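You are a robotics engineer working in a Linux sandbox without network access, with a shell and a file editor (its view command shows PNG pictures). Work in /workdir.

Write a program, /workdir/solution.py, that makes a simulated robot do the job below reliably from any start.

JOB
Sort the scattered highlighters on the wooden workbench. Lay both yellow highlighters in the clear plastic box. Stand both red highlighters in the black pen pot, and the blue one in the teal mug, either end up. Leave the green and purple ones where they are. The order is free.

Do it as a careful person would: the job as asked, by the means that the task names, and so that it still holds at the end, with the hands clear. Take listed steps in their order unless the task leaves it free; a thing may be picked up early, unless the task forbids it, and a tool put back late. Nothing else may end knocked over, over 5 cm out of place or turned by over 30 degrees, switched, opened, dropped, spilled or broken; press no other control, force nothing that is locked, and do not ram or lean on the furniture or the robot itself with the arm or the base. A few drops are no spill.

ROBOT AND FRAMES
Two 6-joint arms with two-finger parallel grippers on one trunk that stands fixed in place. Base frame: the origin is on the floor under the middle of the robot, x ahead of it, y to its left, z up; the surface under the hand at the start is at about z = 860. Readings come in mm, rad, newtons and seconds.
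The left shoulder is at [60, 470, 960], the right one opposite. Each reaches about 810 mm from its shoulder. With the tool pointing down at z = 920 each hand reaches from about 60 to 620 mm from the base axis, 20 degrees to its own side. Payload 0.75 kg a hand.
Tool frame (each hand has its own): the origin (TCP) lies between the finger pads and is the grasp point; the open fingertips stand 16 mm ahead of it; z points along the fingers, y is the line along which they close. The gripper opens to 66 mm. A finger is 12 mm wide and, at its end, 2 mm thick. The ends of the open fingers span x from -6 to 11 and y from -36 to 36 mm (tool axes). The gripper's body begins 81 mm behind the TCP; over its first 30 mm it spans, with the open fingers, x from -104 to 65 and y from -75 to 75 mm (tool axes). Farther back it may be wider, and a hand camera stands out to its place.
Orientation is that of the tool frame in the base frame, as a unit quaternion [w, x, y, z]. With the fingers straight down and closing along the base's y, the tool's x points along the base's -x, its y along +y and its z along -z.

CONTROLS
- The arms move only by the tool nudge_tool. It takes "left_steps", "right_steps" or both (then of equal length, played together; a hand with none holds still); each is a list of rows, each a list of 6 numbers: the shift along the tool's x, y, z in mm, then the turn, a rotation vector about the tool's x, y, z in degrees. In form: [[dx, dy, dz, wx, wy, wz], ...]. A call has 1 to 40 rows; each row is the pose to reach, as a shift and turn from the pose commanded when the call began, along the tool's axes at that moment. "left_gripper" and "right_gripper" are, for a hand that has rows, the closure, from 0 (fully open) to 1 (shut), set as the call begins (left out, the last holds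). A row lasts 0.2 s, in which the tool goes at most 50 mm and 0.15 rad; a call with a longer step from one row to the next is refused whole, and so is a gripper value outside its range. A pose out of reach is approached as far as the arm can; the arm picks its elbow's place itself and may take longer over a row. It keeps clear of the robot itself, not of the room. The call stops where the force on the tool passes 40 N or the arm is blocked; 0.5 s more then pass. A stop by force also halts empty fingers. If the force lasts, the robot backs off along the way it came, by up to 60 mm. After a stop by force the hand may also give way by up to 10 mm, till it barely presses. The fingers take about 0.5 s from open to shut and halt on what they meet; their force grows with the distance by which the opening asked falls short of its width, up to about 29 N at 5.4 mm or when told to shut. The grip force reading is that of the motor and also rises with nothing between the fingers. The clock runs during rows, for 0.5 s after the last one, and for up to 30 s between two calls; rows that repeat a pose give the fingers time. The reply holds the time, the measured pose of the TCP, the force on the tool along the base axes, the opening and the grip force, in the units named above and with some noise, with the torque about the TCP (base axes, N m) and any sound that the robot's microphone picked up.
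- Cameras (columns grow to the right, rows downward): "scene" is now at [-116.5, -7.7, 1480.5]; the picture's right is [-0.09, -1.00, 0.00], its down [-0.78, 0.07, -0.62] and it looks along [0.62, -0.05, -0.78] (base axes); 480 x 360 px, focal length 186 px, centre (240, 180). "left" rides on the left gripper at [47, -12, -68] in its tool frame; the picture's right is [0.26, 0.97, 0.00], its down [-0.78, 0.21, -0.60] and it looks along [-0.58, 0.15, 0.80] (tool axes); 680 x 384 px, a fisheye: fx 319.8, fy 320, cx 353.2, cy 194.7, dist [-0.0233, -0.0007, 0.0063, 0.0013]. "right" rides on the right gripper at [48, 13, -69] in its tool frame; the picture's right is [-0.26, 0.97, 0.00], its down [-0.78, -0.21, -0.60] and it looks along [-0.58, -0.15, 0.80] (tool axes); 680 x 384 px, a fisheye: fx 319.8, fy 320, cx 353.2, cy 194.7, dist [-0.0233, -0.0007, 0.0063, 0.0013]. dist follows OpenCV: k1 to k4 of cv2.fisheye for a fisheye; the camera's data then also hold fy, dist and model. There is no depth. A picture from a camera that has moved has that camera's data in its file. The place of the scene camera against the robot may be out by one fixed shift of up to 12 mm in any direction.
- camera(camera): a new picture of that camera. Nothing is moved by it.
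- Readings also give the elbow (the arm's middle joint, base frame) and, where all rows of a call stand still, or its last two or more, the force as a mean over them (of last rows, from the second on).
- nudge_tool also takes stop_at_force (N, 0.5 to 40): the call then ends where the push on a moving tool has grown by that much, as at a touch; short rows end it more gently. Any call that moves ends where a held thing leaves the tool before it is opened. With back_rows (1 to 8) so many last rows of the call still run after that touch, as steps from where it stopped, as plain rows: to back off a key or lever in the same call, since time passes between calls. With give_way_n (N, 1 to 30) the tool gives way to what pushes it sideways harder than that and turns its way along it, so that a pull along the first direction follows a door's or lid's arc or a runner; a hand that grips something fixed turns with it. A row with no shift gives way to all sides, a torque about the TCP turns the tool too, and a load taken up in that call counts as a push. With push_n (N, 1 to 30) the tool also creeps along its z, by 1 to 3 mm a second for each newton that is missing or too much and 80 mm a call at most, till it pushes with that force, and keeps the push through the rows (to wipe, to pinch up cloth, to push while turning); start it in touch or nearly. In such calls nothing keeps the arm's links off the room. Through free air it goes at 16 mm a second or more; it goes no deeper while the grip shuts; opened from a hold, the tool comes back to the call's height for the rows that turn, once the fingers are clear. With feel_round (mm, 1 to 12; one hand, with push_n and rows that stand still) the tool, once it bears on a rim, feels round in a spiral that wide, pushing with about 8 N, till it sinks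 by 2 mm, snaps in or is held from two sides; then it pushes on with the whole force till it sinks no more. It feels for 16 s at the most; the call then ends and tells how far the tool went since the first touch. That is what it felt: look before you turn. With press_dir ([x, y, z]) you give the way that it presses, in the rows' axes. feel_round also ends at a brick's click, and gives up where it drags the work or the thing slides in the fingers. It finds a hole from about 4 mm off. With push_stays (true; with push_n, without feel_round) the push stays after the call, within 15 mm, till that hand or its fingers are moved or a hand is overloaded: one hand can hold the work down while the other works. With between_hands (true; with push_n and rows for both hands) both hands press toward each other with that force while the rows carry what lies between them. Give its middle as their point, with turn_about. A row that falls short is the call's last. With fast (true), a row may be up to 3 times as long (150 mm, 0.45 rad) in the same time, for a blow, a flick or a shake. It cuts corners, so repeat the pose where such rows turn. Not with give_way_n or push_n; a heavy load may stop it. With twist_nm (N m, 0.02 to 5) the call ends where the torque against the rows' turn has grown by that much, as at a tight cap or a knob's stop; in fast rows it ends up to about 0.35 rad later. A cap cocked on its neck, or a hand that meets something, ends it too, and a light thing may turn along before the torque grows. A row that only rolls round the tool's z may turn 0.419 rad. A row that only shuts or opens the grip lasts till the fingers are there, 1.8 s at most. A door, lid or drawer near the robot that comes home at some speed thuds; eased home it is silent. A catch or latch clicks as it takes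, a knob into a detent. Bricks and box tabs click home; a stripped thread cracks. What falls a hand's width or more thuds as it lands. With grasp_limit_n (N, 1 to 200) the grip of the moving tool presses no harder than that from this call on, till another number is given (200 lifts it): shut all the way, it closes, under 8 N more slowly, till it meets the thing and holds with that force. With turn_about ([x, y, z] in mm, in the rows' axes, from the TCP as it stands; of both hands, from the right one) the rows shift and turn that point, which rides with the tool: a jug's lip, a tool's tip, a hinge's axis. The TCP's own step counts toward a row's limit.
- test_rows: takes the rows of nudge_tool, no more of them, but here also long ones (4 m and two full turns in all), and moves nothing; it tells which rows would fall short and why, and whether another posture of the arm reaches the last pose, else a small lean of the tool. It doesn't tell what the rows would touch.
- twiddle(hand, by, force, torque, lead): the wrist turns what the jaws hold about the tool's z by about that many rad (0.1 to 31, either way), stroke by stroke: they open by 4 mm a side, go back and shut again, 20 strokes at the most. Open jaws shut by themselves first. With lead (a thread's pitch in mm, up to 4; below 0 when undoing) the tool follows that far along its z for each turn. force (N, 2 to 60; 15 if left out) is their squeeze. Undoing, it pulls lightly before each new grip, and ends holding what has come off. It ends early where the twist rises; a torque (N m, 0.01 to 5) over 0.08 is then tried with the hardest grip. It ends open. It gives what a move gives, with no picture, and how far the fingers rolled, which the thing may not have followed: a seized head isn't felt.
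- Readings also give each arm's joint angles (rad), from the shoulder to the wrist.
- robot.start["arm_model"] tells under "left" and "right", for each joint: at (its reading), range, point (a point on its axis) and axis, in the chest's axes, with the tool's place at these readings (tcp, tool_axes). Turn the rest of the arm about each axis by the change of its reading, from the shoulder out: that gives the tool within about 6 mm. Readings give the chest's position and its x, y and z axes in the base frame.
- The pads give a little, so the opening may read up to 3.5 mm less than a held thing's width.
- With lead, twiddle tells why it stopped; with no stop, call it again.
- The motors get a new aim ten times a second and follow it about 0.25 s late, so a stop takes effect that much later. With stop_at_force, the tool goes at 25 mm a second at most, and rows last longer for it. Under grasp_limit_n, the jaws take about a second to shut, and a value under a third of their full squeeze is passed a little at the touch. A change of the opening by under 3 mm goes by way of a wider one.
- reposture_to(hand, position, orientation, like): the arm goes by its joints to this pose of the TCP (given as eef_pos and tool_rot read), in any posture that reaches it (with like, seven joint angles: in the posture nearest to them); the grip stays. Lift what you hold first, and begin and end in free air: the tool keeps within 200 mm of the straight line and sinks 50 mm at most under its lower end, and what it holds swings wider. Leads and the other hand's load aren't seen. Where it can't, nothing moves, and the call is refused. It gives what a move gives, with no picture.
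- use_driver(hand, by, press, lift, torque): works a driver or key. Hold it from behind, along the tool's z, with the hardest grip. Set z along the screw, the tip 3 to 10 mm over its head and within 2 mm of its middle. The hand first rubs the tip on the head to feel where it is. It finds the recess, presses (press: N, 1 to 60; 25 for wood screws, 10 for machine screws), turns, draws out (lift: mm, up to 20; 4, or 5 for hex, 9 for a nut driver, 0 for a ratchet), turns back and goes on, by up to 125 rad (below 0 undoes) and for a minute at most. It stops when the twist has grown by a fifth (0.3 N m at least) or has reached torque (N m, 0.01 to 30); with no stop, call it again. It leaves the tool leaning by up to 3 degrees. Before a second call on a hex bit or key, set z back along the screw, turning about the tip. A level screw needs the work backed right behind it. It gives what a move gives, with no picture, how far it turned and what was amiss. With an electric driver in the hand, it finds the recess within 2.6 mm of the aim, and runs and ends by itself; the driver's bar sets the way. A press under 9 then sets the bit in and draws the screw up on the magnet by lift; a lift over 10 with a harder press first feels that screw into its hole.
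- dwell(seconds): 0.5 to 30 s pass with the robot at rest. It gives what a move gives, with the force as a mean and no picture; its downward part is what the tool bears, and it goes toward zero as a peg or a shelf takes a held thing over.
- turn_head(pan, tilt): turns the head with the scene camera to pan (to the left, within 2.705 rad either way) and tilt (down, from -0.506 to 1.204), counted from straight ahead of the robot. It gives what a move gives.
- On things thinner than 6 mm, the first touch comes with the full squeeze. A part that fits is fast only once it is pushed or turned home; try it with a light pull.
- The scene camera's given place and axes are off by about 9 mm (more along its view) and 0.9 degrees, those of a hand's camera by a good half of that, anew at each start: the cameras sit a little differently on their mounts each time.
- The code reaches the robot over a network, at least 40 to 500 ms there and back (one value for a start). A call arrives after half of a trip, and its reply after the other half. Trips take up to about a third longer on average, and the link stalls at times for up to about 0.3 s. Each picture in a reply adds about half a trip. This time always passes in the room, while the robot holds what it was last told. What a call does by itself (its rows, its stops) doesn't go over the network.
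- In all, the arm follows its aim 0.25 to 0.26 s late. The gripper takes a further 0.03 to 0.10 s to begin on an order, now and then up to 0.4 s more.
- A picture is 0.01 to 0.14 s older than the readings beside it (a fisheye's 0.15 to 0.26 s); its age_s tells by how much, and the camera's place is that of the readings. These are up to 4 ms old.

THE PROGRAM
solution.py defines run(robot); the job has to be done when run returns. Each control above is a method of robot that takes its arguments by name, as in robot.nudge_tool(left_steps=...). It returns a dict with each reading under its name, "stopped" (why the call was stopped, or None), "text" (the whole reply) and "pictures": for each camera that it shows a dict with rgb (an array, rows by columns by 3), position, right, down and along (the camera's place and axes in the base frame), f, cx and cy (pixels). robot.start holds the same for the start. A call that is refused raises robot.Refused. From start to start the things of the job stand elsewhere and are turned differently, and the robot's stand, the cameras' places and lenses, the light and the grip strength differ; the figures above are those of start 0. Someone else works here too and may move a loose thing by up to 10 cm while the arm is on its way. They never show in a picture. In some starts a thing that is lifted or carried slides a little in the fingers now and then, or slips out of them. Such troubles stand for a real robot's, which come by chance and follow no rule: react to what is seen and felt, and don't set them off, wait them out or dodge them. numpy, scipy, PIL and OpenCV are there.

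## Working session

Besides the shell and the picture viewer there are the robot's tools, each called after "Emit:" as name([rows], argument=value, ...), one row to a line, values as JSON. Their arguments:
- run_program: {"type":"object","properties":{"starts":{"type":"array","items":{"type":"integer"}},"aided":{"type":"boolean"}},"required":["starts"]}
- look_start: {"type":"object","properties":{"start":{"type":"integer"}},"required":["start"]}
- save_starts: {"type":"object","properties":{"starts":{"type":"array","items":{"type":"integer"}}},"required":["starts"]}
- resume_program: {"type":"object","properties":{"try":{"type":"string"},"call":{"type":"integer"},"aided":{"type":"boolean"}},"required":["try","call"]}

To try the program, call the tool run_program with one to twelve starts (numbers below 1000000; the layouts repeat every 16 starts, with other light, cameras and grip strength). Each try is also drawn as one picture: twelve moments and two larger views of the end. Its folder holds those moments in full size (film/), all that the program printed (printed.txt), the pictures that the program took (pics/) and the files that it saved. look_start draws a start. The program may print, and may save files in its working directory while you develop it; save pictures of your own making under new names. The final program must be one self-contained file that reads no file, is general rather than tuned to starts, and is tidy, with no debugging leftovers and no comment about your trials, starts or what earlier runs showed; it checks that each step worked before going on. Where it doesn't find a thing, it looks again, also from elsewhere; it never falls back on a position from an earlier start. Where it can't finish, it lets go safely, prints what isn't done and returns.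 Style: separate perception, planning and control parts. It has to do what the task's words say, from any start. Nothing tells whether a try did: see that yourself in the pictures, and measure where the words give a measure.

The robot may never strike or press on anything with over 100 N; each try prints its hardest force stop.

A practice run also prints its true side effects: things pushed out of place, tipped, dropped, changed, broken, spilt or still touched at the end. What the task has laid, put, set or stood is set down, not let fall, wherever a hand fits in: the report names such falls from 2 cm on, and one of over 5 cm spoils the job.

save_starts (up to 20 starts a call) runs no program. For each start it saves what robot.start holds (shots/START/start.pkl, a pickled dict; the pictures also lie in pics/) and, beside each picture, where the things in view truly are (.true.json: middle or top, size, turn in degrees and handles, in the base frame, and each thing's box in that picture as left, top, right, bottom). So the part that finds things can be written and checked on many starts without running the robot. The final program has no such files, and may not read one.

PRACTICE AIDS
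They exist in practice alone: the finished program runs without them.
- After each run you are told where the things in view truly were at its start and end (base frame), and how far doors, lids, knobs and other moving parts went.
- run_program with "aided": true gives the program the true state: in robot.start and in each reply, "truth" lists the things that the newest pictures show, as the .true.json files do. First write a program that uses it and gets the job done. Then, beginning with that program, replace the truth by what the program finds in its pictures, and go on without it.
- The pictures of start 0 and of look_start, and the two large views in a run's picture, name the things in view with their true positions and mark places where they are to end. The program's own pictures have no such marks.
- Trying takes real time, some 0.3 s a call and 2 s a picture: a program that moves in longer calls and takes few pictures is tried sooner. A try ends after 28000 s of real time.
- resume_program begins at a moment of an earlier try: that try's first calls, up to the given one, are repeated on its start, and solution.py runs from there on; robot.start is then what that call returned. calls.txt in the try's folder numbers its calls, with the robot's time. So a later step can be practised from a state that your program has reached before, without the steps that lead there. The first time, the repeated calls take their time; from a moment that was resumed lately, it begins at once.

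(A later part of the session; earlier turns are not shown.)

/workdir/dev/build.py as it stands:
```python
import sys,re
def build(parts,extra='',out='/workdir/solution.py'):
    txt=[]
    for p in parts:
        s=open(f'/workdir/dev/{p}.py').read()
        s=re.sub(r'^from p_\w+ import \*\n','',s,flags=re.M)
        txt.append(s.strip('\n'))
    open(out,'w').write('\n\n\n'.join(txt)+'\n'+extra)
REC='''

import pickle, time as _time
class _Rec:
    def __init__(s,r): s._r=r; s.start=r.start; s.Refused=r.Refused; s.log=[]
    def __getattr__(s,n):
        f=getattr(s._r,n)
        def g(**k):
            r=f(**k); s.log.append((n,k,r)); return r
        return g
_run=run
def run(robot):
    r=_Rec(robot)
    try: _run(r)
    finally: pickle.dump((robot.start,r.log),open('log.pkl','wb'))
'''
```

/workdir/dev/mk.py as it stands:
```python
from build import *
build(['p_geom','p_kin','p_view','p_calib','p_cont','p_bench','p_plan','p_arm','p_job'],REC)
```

```bash
cd /workdir/dev && wc -l p_*.py mk.py build.py && cat p_geom.py p_kin.py p_view.py
```

```text
   96 p_arm.py
  154 p_bench.py
  209 p_calib.py
  179 p_cont.py
   60 p_geom.py
  212 p_job.py
  107 p_kin.py
  307 p_plan.py
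  148 p_view.py
    2 mk.py
   24 build.py
 1498 total
import itertools

import cv2
import numpy as np
from scipy.optimize import least_squares
from scipy.spatial.transform import Rotation

# ----------------------------------------------------------------------------
# The things of the job and the hand (mm)
# ----------------------------------------------------------------------------
BENCH_Z = 860.0
PEN_LENGTH, PEN_RADIUS = 144.5, 7.0
PEN_Z = BENCH_Z + PEN_RADIUS
UP = np.array([0.0, 0.0, 1.0])
SIDES = ("left", "right")


def unit(v):
    v = np.asarray(v, float)
    return v / np.maximum(np.linalg.norm(v, axis=-1, keepdims=True), 1e-12)


def rot(vector):
    """Rotation matrix (or a stack of them) of a rotation vector."""
    v = np.asarray(vector, float)
    angle = np.linalg.norm(v, axis=-1)[..., None, None] + 1e-12
    k = np.cross(v[..., None, :], -np.eye(3)) / angle
    return np.eye(3) + np.sin(angle) * k + (1 - np.cos(angle)) * k @ k


def rot_vector(matrix):
    return Rotation.from_matrix(matrix).as_rotvec()


def from_quaternion(q):
    return Rotation.from_quat([q[1], q[2], q[3], q[0]]).as_matrix()


def heading(angle):
    """Level unit vector (or a stack of them) at this azimuth."""
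    return np.stack([np.cos(angle), np.sin(angle), np.zeros_like(angle, float)], -1)


def flat(x, z):
    return np.stack([x, np.zeros_like(x), z], -1)


def best_of(cost, bounds, first=6000, rounds=7):
    """Parameters of least cost within bounds, by sampling and then varying the best samples."""
    random = np.random.default_rng(0)
    low, high = bounds.T
    x = random.uniform(low, high, (first, len(low)))
    costs = cost(x)
    for step in 0.16 * 0.72 ** np.arange(rounds):
        keep = np.argsort(costs)[:25]
        varied = np.repeat(x[keep], 14, 0)
        change = random.normal(size=varied.shape) * (random.random(varied.shape) < 0.6)
        varied = np.clip(varied + change * step * (high - low), low, high)
        x, costs = np.concatenate([x[keep], varied]), np.concatenate([costs[keep], cost(varied)])
    return x[[costs.argmin()]], costs.min()
from p_geom import *
# ----------------------------------------------------------------------------
# The arms' kinematics
# ----------------------------------------------------------------------------
LEAST_ELBOW_BEND, LEAST_WRIST_BEND, JOINT_RESERVE = 0.28, 0.30, 0.07


def about(axis, angle):
    """Rotation (or a stack of them) about the base's x, y or z axis, given as 0, 1 or 2."""
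    angle = np.asarray(angle, float)
    i, j = (axis + 1) % 3, (axis + 2) % 3
    R = np.zeros(angle.shape + (3, 3))
    R[..., axis, axis] = 1
    R[..., i, i] = R[..., j, j] = np.cos(angle)
    R[..., j, i] = np.sin(angle)
    R[..., i, j] = -np.sin(angle)
    return R


def turned(R, vectors):
    return (R @ np.asarray(vectors, float)[..., None])[..., 0]


def inverted(R):
    return np.swapaxes(R, -1, -2)


class ArmModel:
    """One arm: a pan, two pitches and a roll-pitch-roll wrist. Poses are pairs (R, p).

    `error` is what the readings don't tell: six joint offsets, then turn and shift of the
    arm's stand, then turn and shift of the hand camera on its mount.
    """

    SPREAD = np.r_[np.radians([1.5, 0.5, 0.5, 6, 2, 3] + [0.6] * 3), [7] * 3,
                   np.radians([0.6] * 3), [6] * 3]

    def __init__(self, start, side):
        model = start["arm_model"][side]
        shoulder, elbow, wrist = np.array(model["point"], float)[[1, 3, 5]]
        self.outward = np.sign(shoulder[1])
        self.sign = np.array([1, 0, 0, 1, 0, 1]) * (np.sign(model["axis"][0][2]) - 1) + 1
        self.shoulder = shoulder + start["chest position"]
        self.upper, self.fore, self.hand = np.linalg.norm(
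            [elbow - shoulder, wrist - elbow, model["tcp"] - wrist], axis=1)
        forward = heading(self.sign[0] * model["at"][0]) @ (elbow - shoulder)
        self.crook = np.arctan2(forward, (elbow - shoulder)[2]) - model["at"][1]
        self.low, self.high = np.array(model["range"], float)[[0, 1, 3, 4, 5, 6]].T
        self.low += JOINT_RESERVE
        self.high -= JOINT_RESERVE
        self.low[[2, 4]] = self.crook + LEAST_ELBOW_BEND, LEAST_WRIST_BEND
        self.error = np.zeros(len(self.SPREAD))

    def read_links(self, q):
        """Elbow, wrist and tool orientation as the motors would report them."""
        pan = about(2, q[..., 0])
        elbow = self.shoulder + self.upper * (pan @ about(1, q[..., 1] + self.crook))[..., 2]
        fore = pan @ about(1, q[..., 1] + q[..., 2])
        R = fore @ about(2, q[..., 3]) @ about(1, q[..., 4]) @ about(2, q[..., 5])
        return elbow, elbow + self.fore * fore[..., 2], R

    def read_pose(self, q):
        _, wrist, R = self.read_links(q)
        return R, wrist + self.hand * R[..., 2]

    def read_joints(self, R, p):
        """Inverse of read_pose, elbow up; out of reach the elbow comes out straight."""
        x, y, z = np.moveaxis(p - self.hand * R[..., 2] - self.shoulder, -1, 0)
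        pan, out = np.arctan2(y, x), np.hypot(x, y)
        cosine = (out ** 2 + z ** 2 - self.upper ** 2 - self.fore ** 2) / (2 * self.upper * self.fore)
        bend = np.arccos(np.clip(cosine, -1, 1))
        rise = np.arctan2(out, z) - np.arctan2(self.fore * np.sin(bend),
                                               self.upper + self.fore * np.cos(bend))
        W = inverted(about(2, pan) @ about(1, rise + bend)) @ R
        return np.stack([pan, rise - self.crook, bend + self.crook,
                         np.arctan2(W[..., 1, 2], W[..., 0, 2]),
                         np.arccos(np.clip(W[..., 2, 2], -1, 1)),
                         np.arctan2(W[..., 2, 1], -W[..., 2, 0])], -1)

    def pose(self, q, error=None):
        """True pose of the tool at these joint readings."""
        error = self.error if error is None else error
        R, p = self.read_pose(q + error[:6])
        stand = rot(error[6:9])
        return stand @ R, (p - self.shoulder) @ stand.T + self.shoulder + error[9:12]

    def joints(self, R, p):
        """Joint readings at which the tool truly has this pose."""
        stand = rot(self.error[6:9])
        p = (p - self.shoulder - self.error[9:12]) @ stand + self.shoulder
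        q = self.read_joints(stand.T @ R, p) - self.error[:6]
        return (q + np.pi) % (2 * np.pi) - np.pi

    def reserve(self, q):
        """Least angle to a joint's limit; below zero the pose can't be reached."""
        return np.minimum(q - self.low, self.high - q).min(-1)

    def camera_pose(self, q, mount, error=None):
        """True pose of the hand camera, whose reported pose in the tool frame is `mount`."""
        error = self.error if error is None else error
        R, p = self.pose(q, error)
        return R @ rot(error[12:15]) @ mount[0], p + turned(R, mount[1] + error[15:18])


def tool_down(azimuth, tilt=0.0):
    """Fingers down, the tool's -x toward the azimuth, then swung that way by tilt (degrees)."""
    return about(2, np.radians(azimuth)) @ about(1, np.pi - np.radians(tilt))
from p_kin import *
# ----------------------------------------------------------------------------
# Perception: pictures and what is found in them
# ----------------------------------------------------------------------------
WOOD_RGB = np.array([190.0, 140.0, 85.0], np.float32)
COLOURS = {  # hue from, hue to (degrees), least saturation; with the wood as white balance
    "red": (338, 372, 0.42), "yellow": (41, 58, 0.45), "green": (70, 150, 0.38),
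    "teal": (155, 183, 0.40), "blue": (187, 209, 0.30), "purple": (248, 315, 0.27)}
PEN_COLOURS = ("red", "yellow", "blue", "green", "purple")


def disc(size):
    return cv2.getStructuringElement(cv2.MORPH_ELLIPSE, (size, size))


class View:
    """One picture with its lens and the best known pose (R, t) of its camera."""

    def __init__(self, name, picture):
        self.name = name
        self.f = np.array([picture["f"], picture.get("fy", picture["f"])])
        self.centre = np.array([picture["cx"], picture["cy"]]) - 0.5
        self.fisheye = picture.get("model") == "fisheye"
        self.dist = picture.get("dist")
        axes = np.stack([picture["right"], picture["down"], picture["along"]], 1)
        self.R = self.given_R = Rotation.from_matrix(axes).as_matrix()
        self.t = self.given_t = np.array(picture["position"], float)
        self.rgb = self._balance(np.asarray(picture["rgb"], np.float32))
        self.hsv = cv2.cvtColor(self.rgb / 255, cv2.COLOR_RGB2HSV)
        self.framed = self._framed()
        self.hidden = self._hidden()

    def _balance(self, rgb):
        if self.fisheye:
            rgb = cv2.GaussianBlur(rgb, (0, 0), 0.7)
        h, s, v = cv2.split(cv2.cvtColor(rgb / 255, cv2.COLOR_RGB2HSV))
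        wood = (h > 15) & (h < 46) & (s > 0.3) & (v > 0.15)
        return rgb * (WOOD_RGB / np.median(rgb[wood], 0)) if wood.sum() > 500 else rgb

    def _framed(self):
        """Pixels well inside the picture and the fisheye's image circle."""
        rows, columns = np.indices(self.rgb.shape[:2])
        framed = np.zeros(rows.shape, bool)
        framed[3:-3, 3:-3] = True
        if self.fisheye:
            framed &= np.hypot(columns - self.centre[0], rows - self.centre[1]) < 1.07 * self.f[0]
        return framed

    def _hidden(self):
        """Pixels on or beside dark things, such as the robot's parts, or out of the frame."""
        dark = ((self.hsv[..., 2] < 0.40) & (self.hsv[..., 1] < 0.55)) | (self.hsv[..., 2] < 0.15)
        dark = cv2.morphologyEx(dark.astype(np.uint8), cv2.MORPH_OPEN, disc(9 if self.fisheye else 3))
        return (cv2.dilate(dark, disc(9 if self.fisheye else 5)) > 0) | ~self.framed

    def mask(self, colour):
        low, high, saturation = COLOURS[colour]
        h, s, v = cv2.split(self.hsv)
        return (((h - low) % 360 < high - low) & (s > saturation) & (v > 0.22)).astype(np.uint8)

    def _bend(self, angle):
        return 1 + sum(k * angle ** (2 * i + 2) for i, k in enumerate(self.dist))

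    def lens_rays(self, pixels):
        """Unit rays of pixels (column, row) in the camera's own frame."""
        xy = (np.asarray(pixels, float) - self.centre) / self.f
        radius = np.linalg.norm(xy, axis=-1, keepdims=True) + 1e-12
        angle = np.arctan(radius)
        if self.fisheye:
            for _ in range(6):
                angle = radius / self._bend(angle)
        return np.concatenate([np.sin(angle) * xy / radius, np.cos(angle)], -1)

    def lens_pixels(self, points):
        """Pixels of points given in the camera's own frame."""
        radius = np.linalg.norm(points[..., :2], axis=-1, keepdims=True) + 1e-9
        angle = np.minimum(np.arctan2(radius, points[..., 2:]), 1.45)
        spread = angle * self._bend(angle) if self.fisheye else np.tan(angle)
        return self.centre + self.f * spread * points[..., :2] / radius

    def pixels(self, points):
        return self.lens_pixels((np.asarray(points, float) - self.t) @ self.R)

    def on_level(self, lens_rays, z):
        """Where rays meet the level plane at height z."""
        rays = lens_rays @ self.R.T
        return self.t + rays * (z - self.t[2]) / np.minimum(rays[..., 2:], -0.02)

    def sample(self, image, points, outside=0):
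        """Values of an image of this view at a 2-D array of points in the room."""
        pixels = self.pixels(points).astype(np.float32)
        return cv2.remap(image.astype(np.float32), pixels, None, cv2.INTER_LINEAR,
                         borderValue=(outside,) * 4)


class Streak:
    """A lying highlighter, or a part of one, in a view: rays to both ends of its axis.

    An end is free if it is the highlighter's own end, not the edge of something before it.
    """

    def __init__(self, colour, rays, free):
        self.colour, self.rays, self.free = colour, rays, np.array(free)


def find_streaks(view):
    streaks = []
    for colour in PEN_COLOURS:
        mask = view.mask(colour)
        if view.fisheye:
            mask = cv2.morphologyEx(mask, cv2.MORPH_OPEN, disc(3))
        joined = cv2.morphologyEx(mask, cv2.MORPH_CLOSE, disc(9 if view.fisheye else 3))
        count, labels, stats, _ = cv2.connectedComponentsWithStats(joined)
        for label in range(1, count):
            if stats[label, cv2.CC_STAT_AREA] >= (80 if view.fisheye else 10):
                blob = labels == label
                if mask[blob].mean() > 0.6:
                    streaks.append(measure_streak(view, colour, np.argwhere(blob)[:, ::-1]))
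    return [streak for streak in streaks if streak]


def measure_streak(view, colour, pixels):
    """The streak of a coloured blob, or None if it hasn't a lying highlighter's shape."""
    rays = view.lens_rays(pixels)
    points = view.on_level(rays, PEN_Z)
    distance, height = np.linalg.norm(points - view.t, axis=1), view.t[2] - PEN_Z
    if distance.max() > 5 * height:
        return None
    area = distance ** 3 * (1 if view.fisheye else rays[:, 2] ** 3)
    middle = np.average(points, 0, area)
    axis = np.linalg.eigh(np.cov(points.T, aweights=area))[1][:, -1]
    along = (points - middle) @ axis
    across = (points - middle) @ unit(np.cross(axis, middle - view.t))
    length, width = np.ptp(along), np.sqrt(12 * np.average(across ** 2, weights=area))
    if not (35 < length < 230 and 6 < width < 23 and length > 3 * width):
        return None
    ends, free = [], []
    for sign in (-1, 1):
        reach = (sign * along).max()
        tip = sign * along > reach - 3 - distance / view.f[0]
        free.append(not view.hidden[pixels[tip, 1], pixels[tip, 0]].any())
        overhang = 4.5 * abs((middle + sign * reach * axis - view.t) @ axis) / height
        ends.append(middle + sign * (reach - overhang) * axis)
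    if not view.fisheye:  # a few pixels across, its middle is surer than its ends
        whole = abs(length - PEN_LENGTH) < 27 and all(free)
        free = [whole, whole]
        if whole:
            ends = (np.mean(ends, 0) + middle) / 2 + np.outer([-0.5, 0.5], axis) * PEN_LENGTH
    return Streak(colour, unit(np.array(ends) - view.t) @ view.R, free)
```

```bash
cd /workdir/dev && cat p_calib.py p_cont.py
```

```text
from p_view import *
# ----------------------------------------------------------------------------
# Perception: calibration of arms and cameras on the lying highlighters
# ----------------------------------------------------------------------------
FINGERTIP_CORNERS = np.array([[7.7, -33.8, 16.0], [7.7, 33.8, 16.0]])  # tool frame, fully open


class Pen:
    """A highlighter (or a stack of candidates for one), given by its middle and its axis."""

    def __init__(self, colour, middle, axis):
        self.colour, self.middle, self.axis = colour, np.array(middle, float), unit(axis)

    @classmethod
    def lying(cls, colour, x, y, azimuth):
        return cls(colour, [x, y, PEN_Z], heading(azimuth))

    @property
    def place(self):
        return np.r_[self.middle[:2], np.arctan2(self.axis[1], self.axis[0])]

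    def __getitem__(self, index):
        return Pen(self.colour, self.middle[index], self.axis[index])

    def points(self, along):
        """Points on the axis at these distances from the middle."""
        return self.middle[..., None, :] + np.asarray(along)[:, None] * self.axis[..., None, :]

    def moved(self, R, p):
        return Pen(self.colour, p + turned(R, self.middle), turned(R, self.axis))

    def distance(self, points):
        """Signed distance to the surface."""
        points, reach = points - self.middle, PEN_LENGTH / 2 - PEN_RADIUS
        nearest = np.clip(points @ self.axis, -reach, reach)[..., None] * self.axis
        return np.linalg.norm(points - nearest, axis=-1) - PEN_RADIUS

    def offset(self, other):
        """How far the ends of two highlighters lie apart, whichever way round."""
        shift, axis = other.middle - self.middle, other.axis * np.sign(other.axis @ self.axis)
        swing = (axis - self.axis) * PEN_LENGTH / 2
        return max(np.linalg.norm(shift + swing), np.linalg.norm(shift - swing))


def whole_pens(view):
    """The lying highlighters that a view shows from end to end."""
    pens = []
    for streak in find_streaks(view):
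        a, b = view.on_level(streak.rays, PEN_Z)
        if streak.free.all() and abs(np.linalg.norm(b - a) - PEN_LENGTH) < 14:
            pens.append(Pen(streak.colour, (a + b) / 2, b - a))
    return pens


def sighting_error(R, t, rays, free, places):
    """Angles (as vectors) by which rays to streak ends miss highlighters lying at `places`."""
    rays = turned(R, rays)
    axis = heading(places[..., 2])
    middle = places * [1, 1, 0] + PEN_Z * UP
    hit = t + rays * (PEN_Z - t[..., 2:]) / np.minimum(rays[..., 2:], -0.05)
    along = ((hit - middle) * axis).sum(-1)
    half = PEN_LENGTH / 2
    along = np.where(free, np.sign(along) * half, np.clip(along, -half, half))
    return unit(middle + along[..., None] * axis - t) - rays


def find_fingertips(views):
    """Rays to the corners of the open fingertips, which stand still in a hand camera's views."""
    zoom, view = 4, views[0]
    still = np.percentile([v.rgb[..., 0] for v in views], 75, axis=0).astype(np.float32)
    still = cv2.resize(still, None, fx=zoom, fy=zoom, interpolation=cv2.INTER_CUBIC)
    dark = (np.argwhere(still < 105)[:, ::-1] + 0.5) / zoom - 0.5
    corners = []
    for corner in FINGERTIP_CORNERS:
        points = np.array([corner - [3, 0, 0], corner * [0.65, 1.08, 0]])
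        tip, behind = view.lens_pixels((points - view.mount[1]) @ view.mount[0])
        near = dark[np.linalg.norm(dark - tip, axis=1) < 75]
        if len(near) < 3:
            return None
        corners.append(near[np.argsort(near @ (unit(tip - behind) + [0, -1]))[-3:]].mean(0))
    return view.lens_rays(corners)


class Calibration:
    """Fits the errors of both arms and all cameras so that all views agree on the bench."""

    SCENE_SPREAD = np.r_[np.radians([1.0] * 3), [10] * 3]
    PEN_SPREAD = np.array([40, 40, 0.3])
    PIXEL = {"left": 1 / 320, "right": 1 / 320, "scene": 1 / 400}  # noise of a ray (rad)

    def __init__(self, models):
        self.models = models
        self.errors = {side: model.error for side, model in models.items()}
        self.errors["scene"] = np.zeros(6)
        self.fingertips = {}

    def view(self, name, picture, q=None):
        """The view of a picture; q holds the joint readings of the arm that took it."""
        view = View(name, picture)
        if name in self.models:
            R, p = self.models[name].read_pose(q)
            view.q, view.mount = q, (R.T @ view.given_R, R.T @ (view.given_t - p))
        self.correct([view])
        return view

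    def correct(self, views):
        for view in views:
            R, t = self._cameras(view.name, [view], self.errors[view.name])
            view.R, view.t = R[0], t[0]

    def _cameras(self, name, views, error):
        if name in self.models:
            mounts = [np.array(part) for part in zip(*(view.mount for view in views))]
            return self.models[name].camera_pose(np.array([v.q for v in views]), mounts, error)
        return (rot(error[:3]) @ [view.given_R for view in views],
                error[3:] + [view.given_t for view in views])

    def _match(self, name, views, pens, gate):
        """Streak ends, each with the highlighter it fits within the gate, and the misfit of all."""
        self.correct(views)
        ends, misfit = [], 0.0
        for number, view in enumerate(views):
            for streak in view.streaks:
                alike = [i for i, pen in enumerate(pens) if pen.colour == streak.colour]
                if alike:
                    places = np.array([pens[i].place for i in alike])[:, None]
                    miss = sighting_error(view.R, view.t, streak.rays, streak.free, places)
                    miss = np.linalg.norm(miss, axis=-1) / self.PIXEL[name] / gate
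                    miss = (miss.min(1) + np.minimum(miss.max(1), 1.5)) / 2
                    misfit += min(miss.min(), 1)
                    if miss.min() < 1:
                        ends += [(number, alike[miss.argmin()], ray, free)
                                 for ray, free in zip(streak.rays, streak.free)]
        return [np.array(column) for column in zip(*ends)], misfit

    def _fingertip_error(self, name, mount, error):
        if self.fingertips.get(name) is None:
            return np.zeros(0)
        rays = self.fingertips[name] @ (rot(error[12:15]) @ mount[0]).T
        return (unit(FINGERTIP_CORNERS - mount[1] - error[15:18]) - rays).ravel()

    def _adjust(self, views, pens, gate):
        """One robust least-squares fit of the cameras in `views` and of the highlighters."""
        sightings = {name: self._match(name, views[name], pens, gate)[0] for name in views}
        spreads = [ArmModel.SPREAD if name in self.models else self.SCENE_SPREAD for name in views]
        cuts = np.cumsum([len(spread) for spread in spreads])
        first_places = np.array([pen.place for pen in pens])

        def unpack(x):
            *parts, shifts = np.split(x, cuts)
            return ({name: part * spread for name, part, spread in zip(views, parts, spreads)},
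                    first_places + shifts.reshape(-1, 3) * self.PEN_SPREAD)

        def residuals(x):
            errors, places = unpack(x)
            misses = []
            for name, error in errors.items():
                if sightings[name]:
                    view, pen, rays, free = sightings[name]
                    R, t = self._cameras(name, views[name], error)
                    miss = sighting_error(R[view], t[view], rays, free, places[pen])
                    misses.append(miss.ravel() / self.PIXEL[name])
                if name in self.models:
                    miss = self._fingertip_error(name, views[name][0].mount, error)
                    misses.append(miss / self.PIXEL[name])
            misses, scale = np.concatenate(misses), gate / 4
            return np.r_[np.sign(misses) * scale * np.sqrt(np.log1p((misses / scale) ** 2)), x]

        start = [self.errors[name] / spread for name, spread in zip(views, spreads)]
        start = np.concatenate(start + [np.zeros(first_places.size)])
        errors, places = unpack(least_squares(residuals, start, ftol=1e-3, max_nfev=15).x)
        for name, error in errors.items():
            self.errors[name][:] = error
        return [Pen.lying(pen.colour, *place) for pen, place in zip(pens, places)]

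    def _fit_arm(self, side, views, pens):
        """A first fit of one arm, begun from several forearm rolls as that offset is the largest."""
        views = {name: views[name] for name in (side, "scene")}
        fits = []
        for roll in np.radians([0, -8, 8]):
            for name in views:
                self.errors[name][:] = 0
            self.errors[side][3], fitted = roll, pens
            for gate in (50, 28, 14):
                fitted = self._adjust(views, fitted, gate)
            fits.append((self._match(side, views[side], fitted, 10)[1], self.errors[side].copy()))
        self.errors[side][:] = min(fits, key=lambda fit: fit[0])[1]

    def fit(self, views, pens):
        """Calibrate on views (listed by camera) of highlighters at about these places.

        Returns the highlighters where they truly lie and the share of streaks that they explain.
        """
        everything = sum(views.values(), [])
        for view in everything:
            view.streaks = find_streaks(view)
        for side in self.models:
            self.fingertips[side] = find_fingertips(views[side])
            self._fit_arm(side, views, pens)
        for gate in (40, 20, 10, 7):
            self.correct(everything)
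            for view in everything:
                view.streaks = find_streaks(view)
            pens = self._adjust(views, pens, gate)
        self.correct(everything)
        agreement = min(1 - self._match(side, views[side], pens, 10)[1]
                        / max(sum(len(view.streaks) for view in views[side]), 1)
                        for side in self.models)
        return pens, agreement
from p_calib import *
# ----------------------------------------------------------------------------
# Perception: the containers
# ----------------------------------------------------------------------------
def wall_distance(beside, above):
    """Distance to a wall from a point that far beside its face and above its top."""
    return np.where((beside > 0) & (above > 0), np.hypot(beside, above), np.maximum(beside, above))


def band(values, low, high):
    """Weights, summing to one, of the cells whose value lies between the bounds."""
    weight = np.clip(np.minimum(values - low, high - values) / 2 + 0.5, 0, 1)
    return weight / weight.sum()


def ridges(view, channel, points, cell):
    """Bright (+1) and dark (-1) lines of a colour channel, seen on a level grid of points."""
    image = view.sample(np.log(view.rgb[..., channel] + 12), points)
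    fine, broad = (cv2.GaussianBlur(image, (0, 0), sigma / cell) for sigma in (1.5, 6))
    return np.tanh((fine - broad) / 0.08)


class Container:
    """An upright container at `place` (x, y, azimuth), found by matching its outline."""

    SURE = 0.47  # least score of a match

    def __init__(self):
        self.place = None
        self.contents = []

    @property
    def foot(self):
        return np.r_[self.place[:2], BENCH_Z]

    def local(self, points):
        return np.moveaxis((points - self.foot) @ about(2, self.place[2]), -1, 0)

    def move_to(self, place, view):
        """Take a new place, as found in this view; the contents go along."""
        if self.contents:
            turn = about(2, (place[2] - self.place[2] + np.pi / 2) % np.pi - np.pi / 2)
            shift = np.r_[place[:2], BENCH_Z] - turn @ self.foot
            self.contents = [pen.moved(turn, shift) for pen in self.contents]
        self.place = place

    def match(self, views, centre, span, cell, azimuths):
        """The best place within a span of the centre, and its score for each view that sees it."""
        rim = int(self.EXTENT / cell)
        count = (np.asarray(span) / cell).astype(int) + rim
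        x, y = np.meshgrid(*(np.arange(-n, n + 1) * cell for n in count), indexing="ij")
        grid = np.stack([x + centre[0], y + centre[1], np.zeros_like(x)], -1)
        evidence = np.mean([self.evidence(view, grid, cell) for view in views], 0)
        x, y = np.meshgrid(*[np.arange(-rim, rim + 1) * cell] * 2, indexing="ij")
        best = (-np.inf, None)
        for azimuth in azimuths:
            c, s = np.cos(azimuth), np.sin(azimuth)
            score = sum(cv2.matchTemplate(image.astype(np.float32), weights.astype(np.float32),
                                          cv2.TM_CCORR)
                        for image, weights in zip(evidence, self.outline(c * x + s * y, c * y - s * x)))
            i, j = np.unravel_index(score.argmax(), score.shape)
            if score[i, j] > best[0]:
                best = (score[i, j], np.r_[grid[i + rim, j + rim, :2], azimuth])
        return best[1], best[0]

    def refine(self, views, place, span=8):
        return self.match(views, place, (span, span), 1.0, place[2] + self.FINE_TURNS)

    def search(self, views, centre, span):
        return self.refine(views, self.match(views, centre, span, 2.5, self.COARSE_TURNS)[0])


class Box(Container):
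    NAME = "plastic box"
    HALF, CORNER, FLANGE, TAPER = np.array([87.0, 66.0]), 12.0, 7.0, 0.137
    TOP, FLOOR, EXTENT = BENCH_Z + 66, BENCH_Z + 4, 120
    COARSE_TURNS, FINE_TURNS = np.radians(np.arange(0, 180, 4)), np.radians(np.arange(-4, 4.1, 1))

    def beyond_rim(self, x, y):
        return wall_distance(np.abs(x) - self.HALF[0] + self.CORNER,
                             np.abs(y) - self.HALF[1] + self.CORNER) - self.CORNER

    def evidence(self, view, grid, cell):
        rim = grid + (self.TOP - 1) * UP
        clear = view.sample(~view.hidden, rim)
        milky = (view.hsv[..., 1] < 0.36) & ((view.hsv[..., 0] - 300) % 360 < 130)
        return [ridges(view, 2, rim, cell) * clear, (2 * view.sample(milky, rim) - 1) * clear]

    def outline(self, x, y):
        out = self.beyond_rim(x, y)
        return [0.55 * band(out, -self.FLANGE, 0) - 0.25 * band(out, 1, 6), 0.2 * band(out, -99, 0)]

    def surrounds(self, point):
        return self.beyond_rim(*self.local(point)[:2]) < 0

    def distance(self, points):
        """Signed distance to the walls."""
        x, y, z = self.local(points)
        above, out = z + BENCH_Z - self.TOP, self.beyond_rim(x, y)
        inside = -out - self.FLANGE + self.TAPER * np.minimum(above, 0)
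        return wall_distance(np.maximum(out, inside), above)


class Cup(Container):
    """A round container for standing highlighters."""

    EXTENT, COARSE_TURNS, FINE_TURNS = 55, np.zeros(1), np.zeros(1)

    def surrounds(self, point):
        return np.hypot(*self.local(point)[:2]) < self.OUTER

    def distance(self, points):
        """Signed distance to the wall."""
        radius = np.hypot(points[..., 0] - self.place[0], points[..., 1] - self.place[1])
        beside = np.maximum(radius - self.OUTER, self.INNER - radius)
        return wall_distance(beside, points[..., 2] - self.TOP)


class Pot(Cup):
    NAME = "pen pot"
    INNER, OUTER, TOP, FLOOR = 37.0, 40.0, BENCH_Z + 98, BENCH_Z + 4

    def evidence(self, view, grid, cell):
        rim, base = grid + (self.TOP - 4) * UP, grid + BENCH_Z * UP
        dark = np.clip((105 - view.rgb[..., 0]) / 25, -1, 1)
        return [-ridges(view, 0, rim, cell) * view.sample(view.framed, rim),
                view.sample(dark * view.framed, base)]

    def outline(self, x, y):
        radius = np.hypot(x, y)
        return [0.4 * band(radius, 36.5, 40.5) - 0.2 * band(radius, 43, 49),
                0.2 * band(radius, -9, 36) - 0.2 * band(radius, 44, 52)]


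class Mug(Cup):
    NAME = "mug"
    INNER, OUTER, TOP, FLOOR = 35.0, 39.0, BENCH_Z + 95, BENCH_Z + 7
    HANDLE_REACH, HANDLE_TOP = 77.0, BENCH_Z + 91
    SURE = 0.32

    def __init__(self):
        super().__init__()
        self.handle = np.zeros(0)  # the azimuths at which the handle may be

    def evidence(self, view, grid, cell):
        teal = 2.0 * view.mask("teal") - 1
        white = 2.0 * (view.hsv[..., 1] < 0.33) - 1
        return [view.sample(white * ~view.hidden, grid + self.TOP * UP),
                view.sample(teal * ~view.hidden, grid + (BENCH_Z + 3) * UP)]

    def outline(self, x, y):
        radius = np.hypot(x, y)
        return [0.25 * band(radius, 20, 35) - 0.25 * band(radius, 39, 47),
                0.3 * band(radius, 20, 37) - 0.2 * band(radius, 42, 50)]

    def move_to(self, place, view):
        """Also keep the azimuth at which the handle shows, or else all in line with the body."""
        super().move_to(place, view)
        azimuths = np.radians(np.arange(0, 360, 10))
        bow = np.array([[58, 85], [69, 74], [73, 58], [69, 42], [60, 30]])
        points = self.foot + heading(azimuths)[:, None] * bow[:, :1] + UP * bow[:, 1:]
        aside = np.abs((points - self.foot) @ unit(np.cross(self.foot - view.t, UP)))
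        hue = view.hsv[..., 0]
        teal = cv2.dilate(((hue > 75) & (hue < 190)).astype(np.uint8), disc(3))
        score = np.where(aside > self.OUTER + 6, view.sample(teal, points), 0.55).mean(1)
        self.handle = azimuths[score > score.max() - 0.12]

    def distance(self, points):
        """Signed distance to the wall and the handle."""
        distance = super().distance(points)
        if len(self.handle):
            x, y = points[..., 0] - self.place[0], points[..., 1] - self.place[1]
            turns = np.radians(np.arange(360))[:, None] - self.handle
            apart = np.arccos(np.cos(turns)).min(1)[np.degrees(np.arctan2(y, x)).astype(int)]
            radius = np.hypot(x, y)
            beside = np.maximum.reduce([radius * apart - 9, radius - self.HANDLE_REACH,
                                        self.INNER - radius])
            distance = np.minimum(distance, wall_distance(beside, points[..., 2] - self.HANDLE_TOP))
        return distance
```

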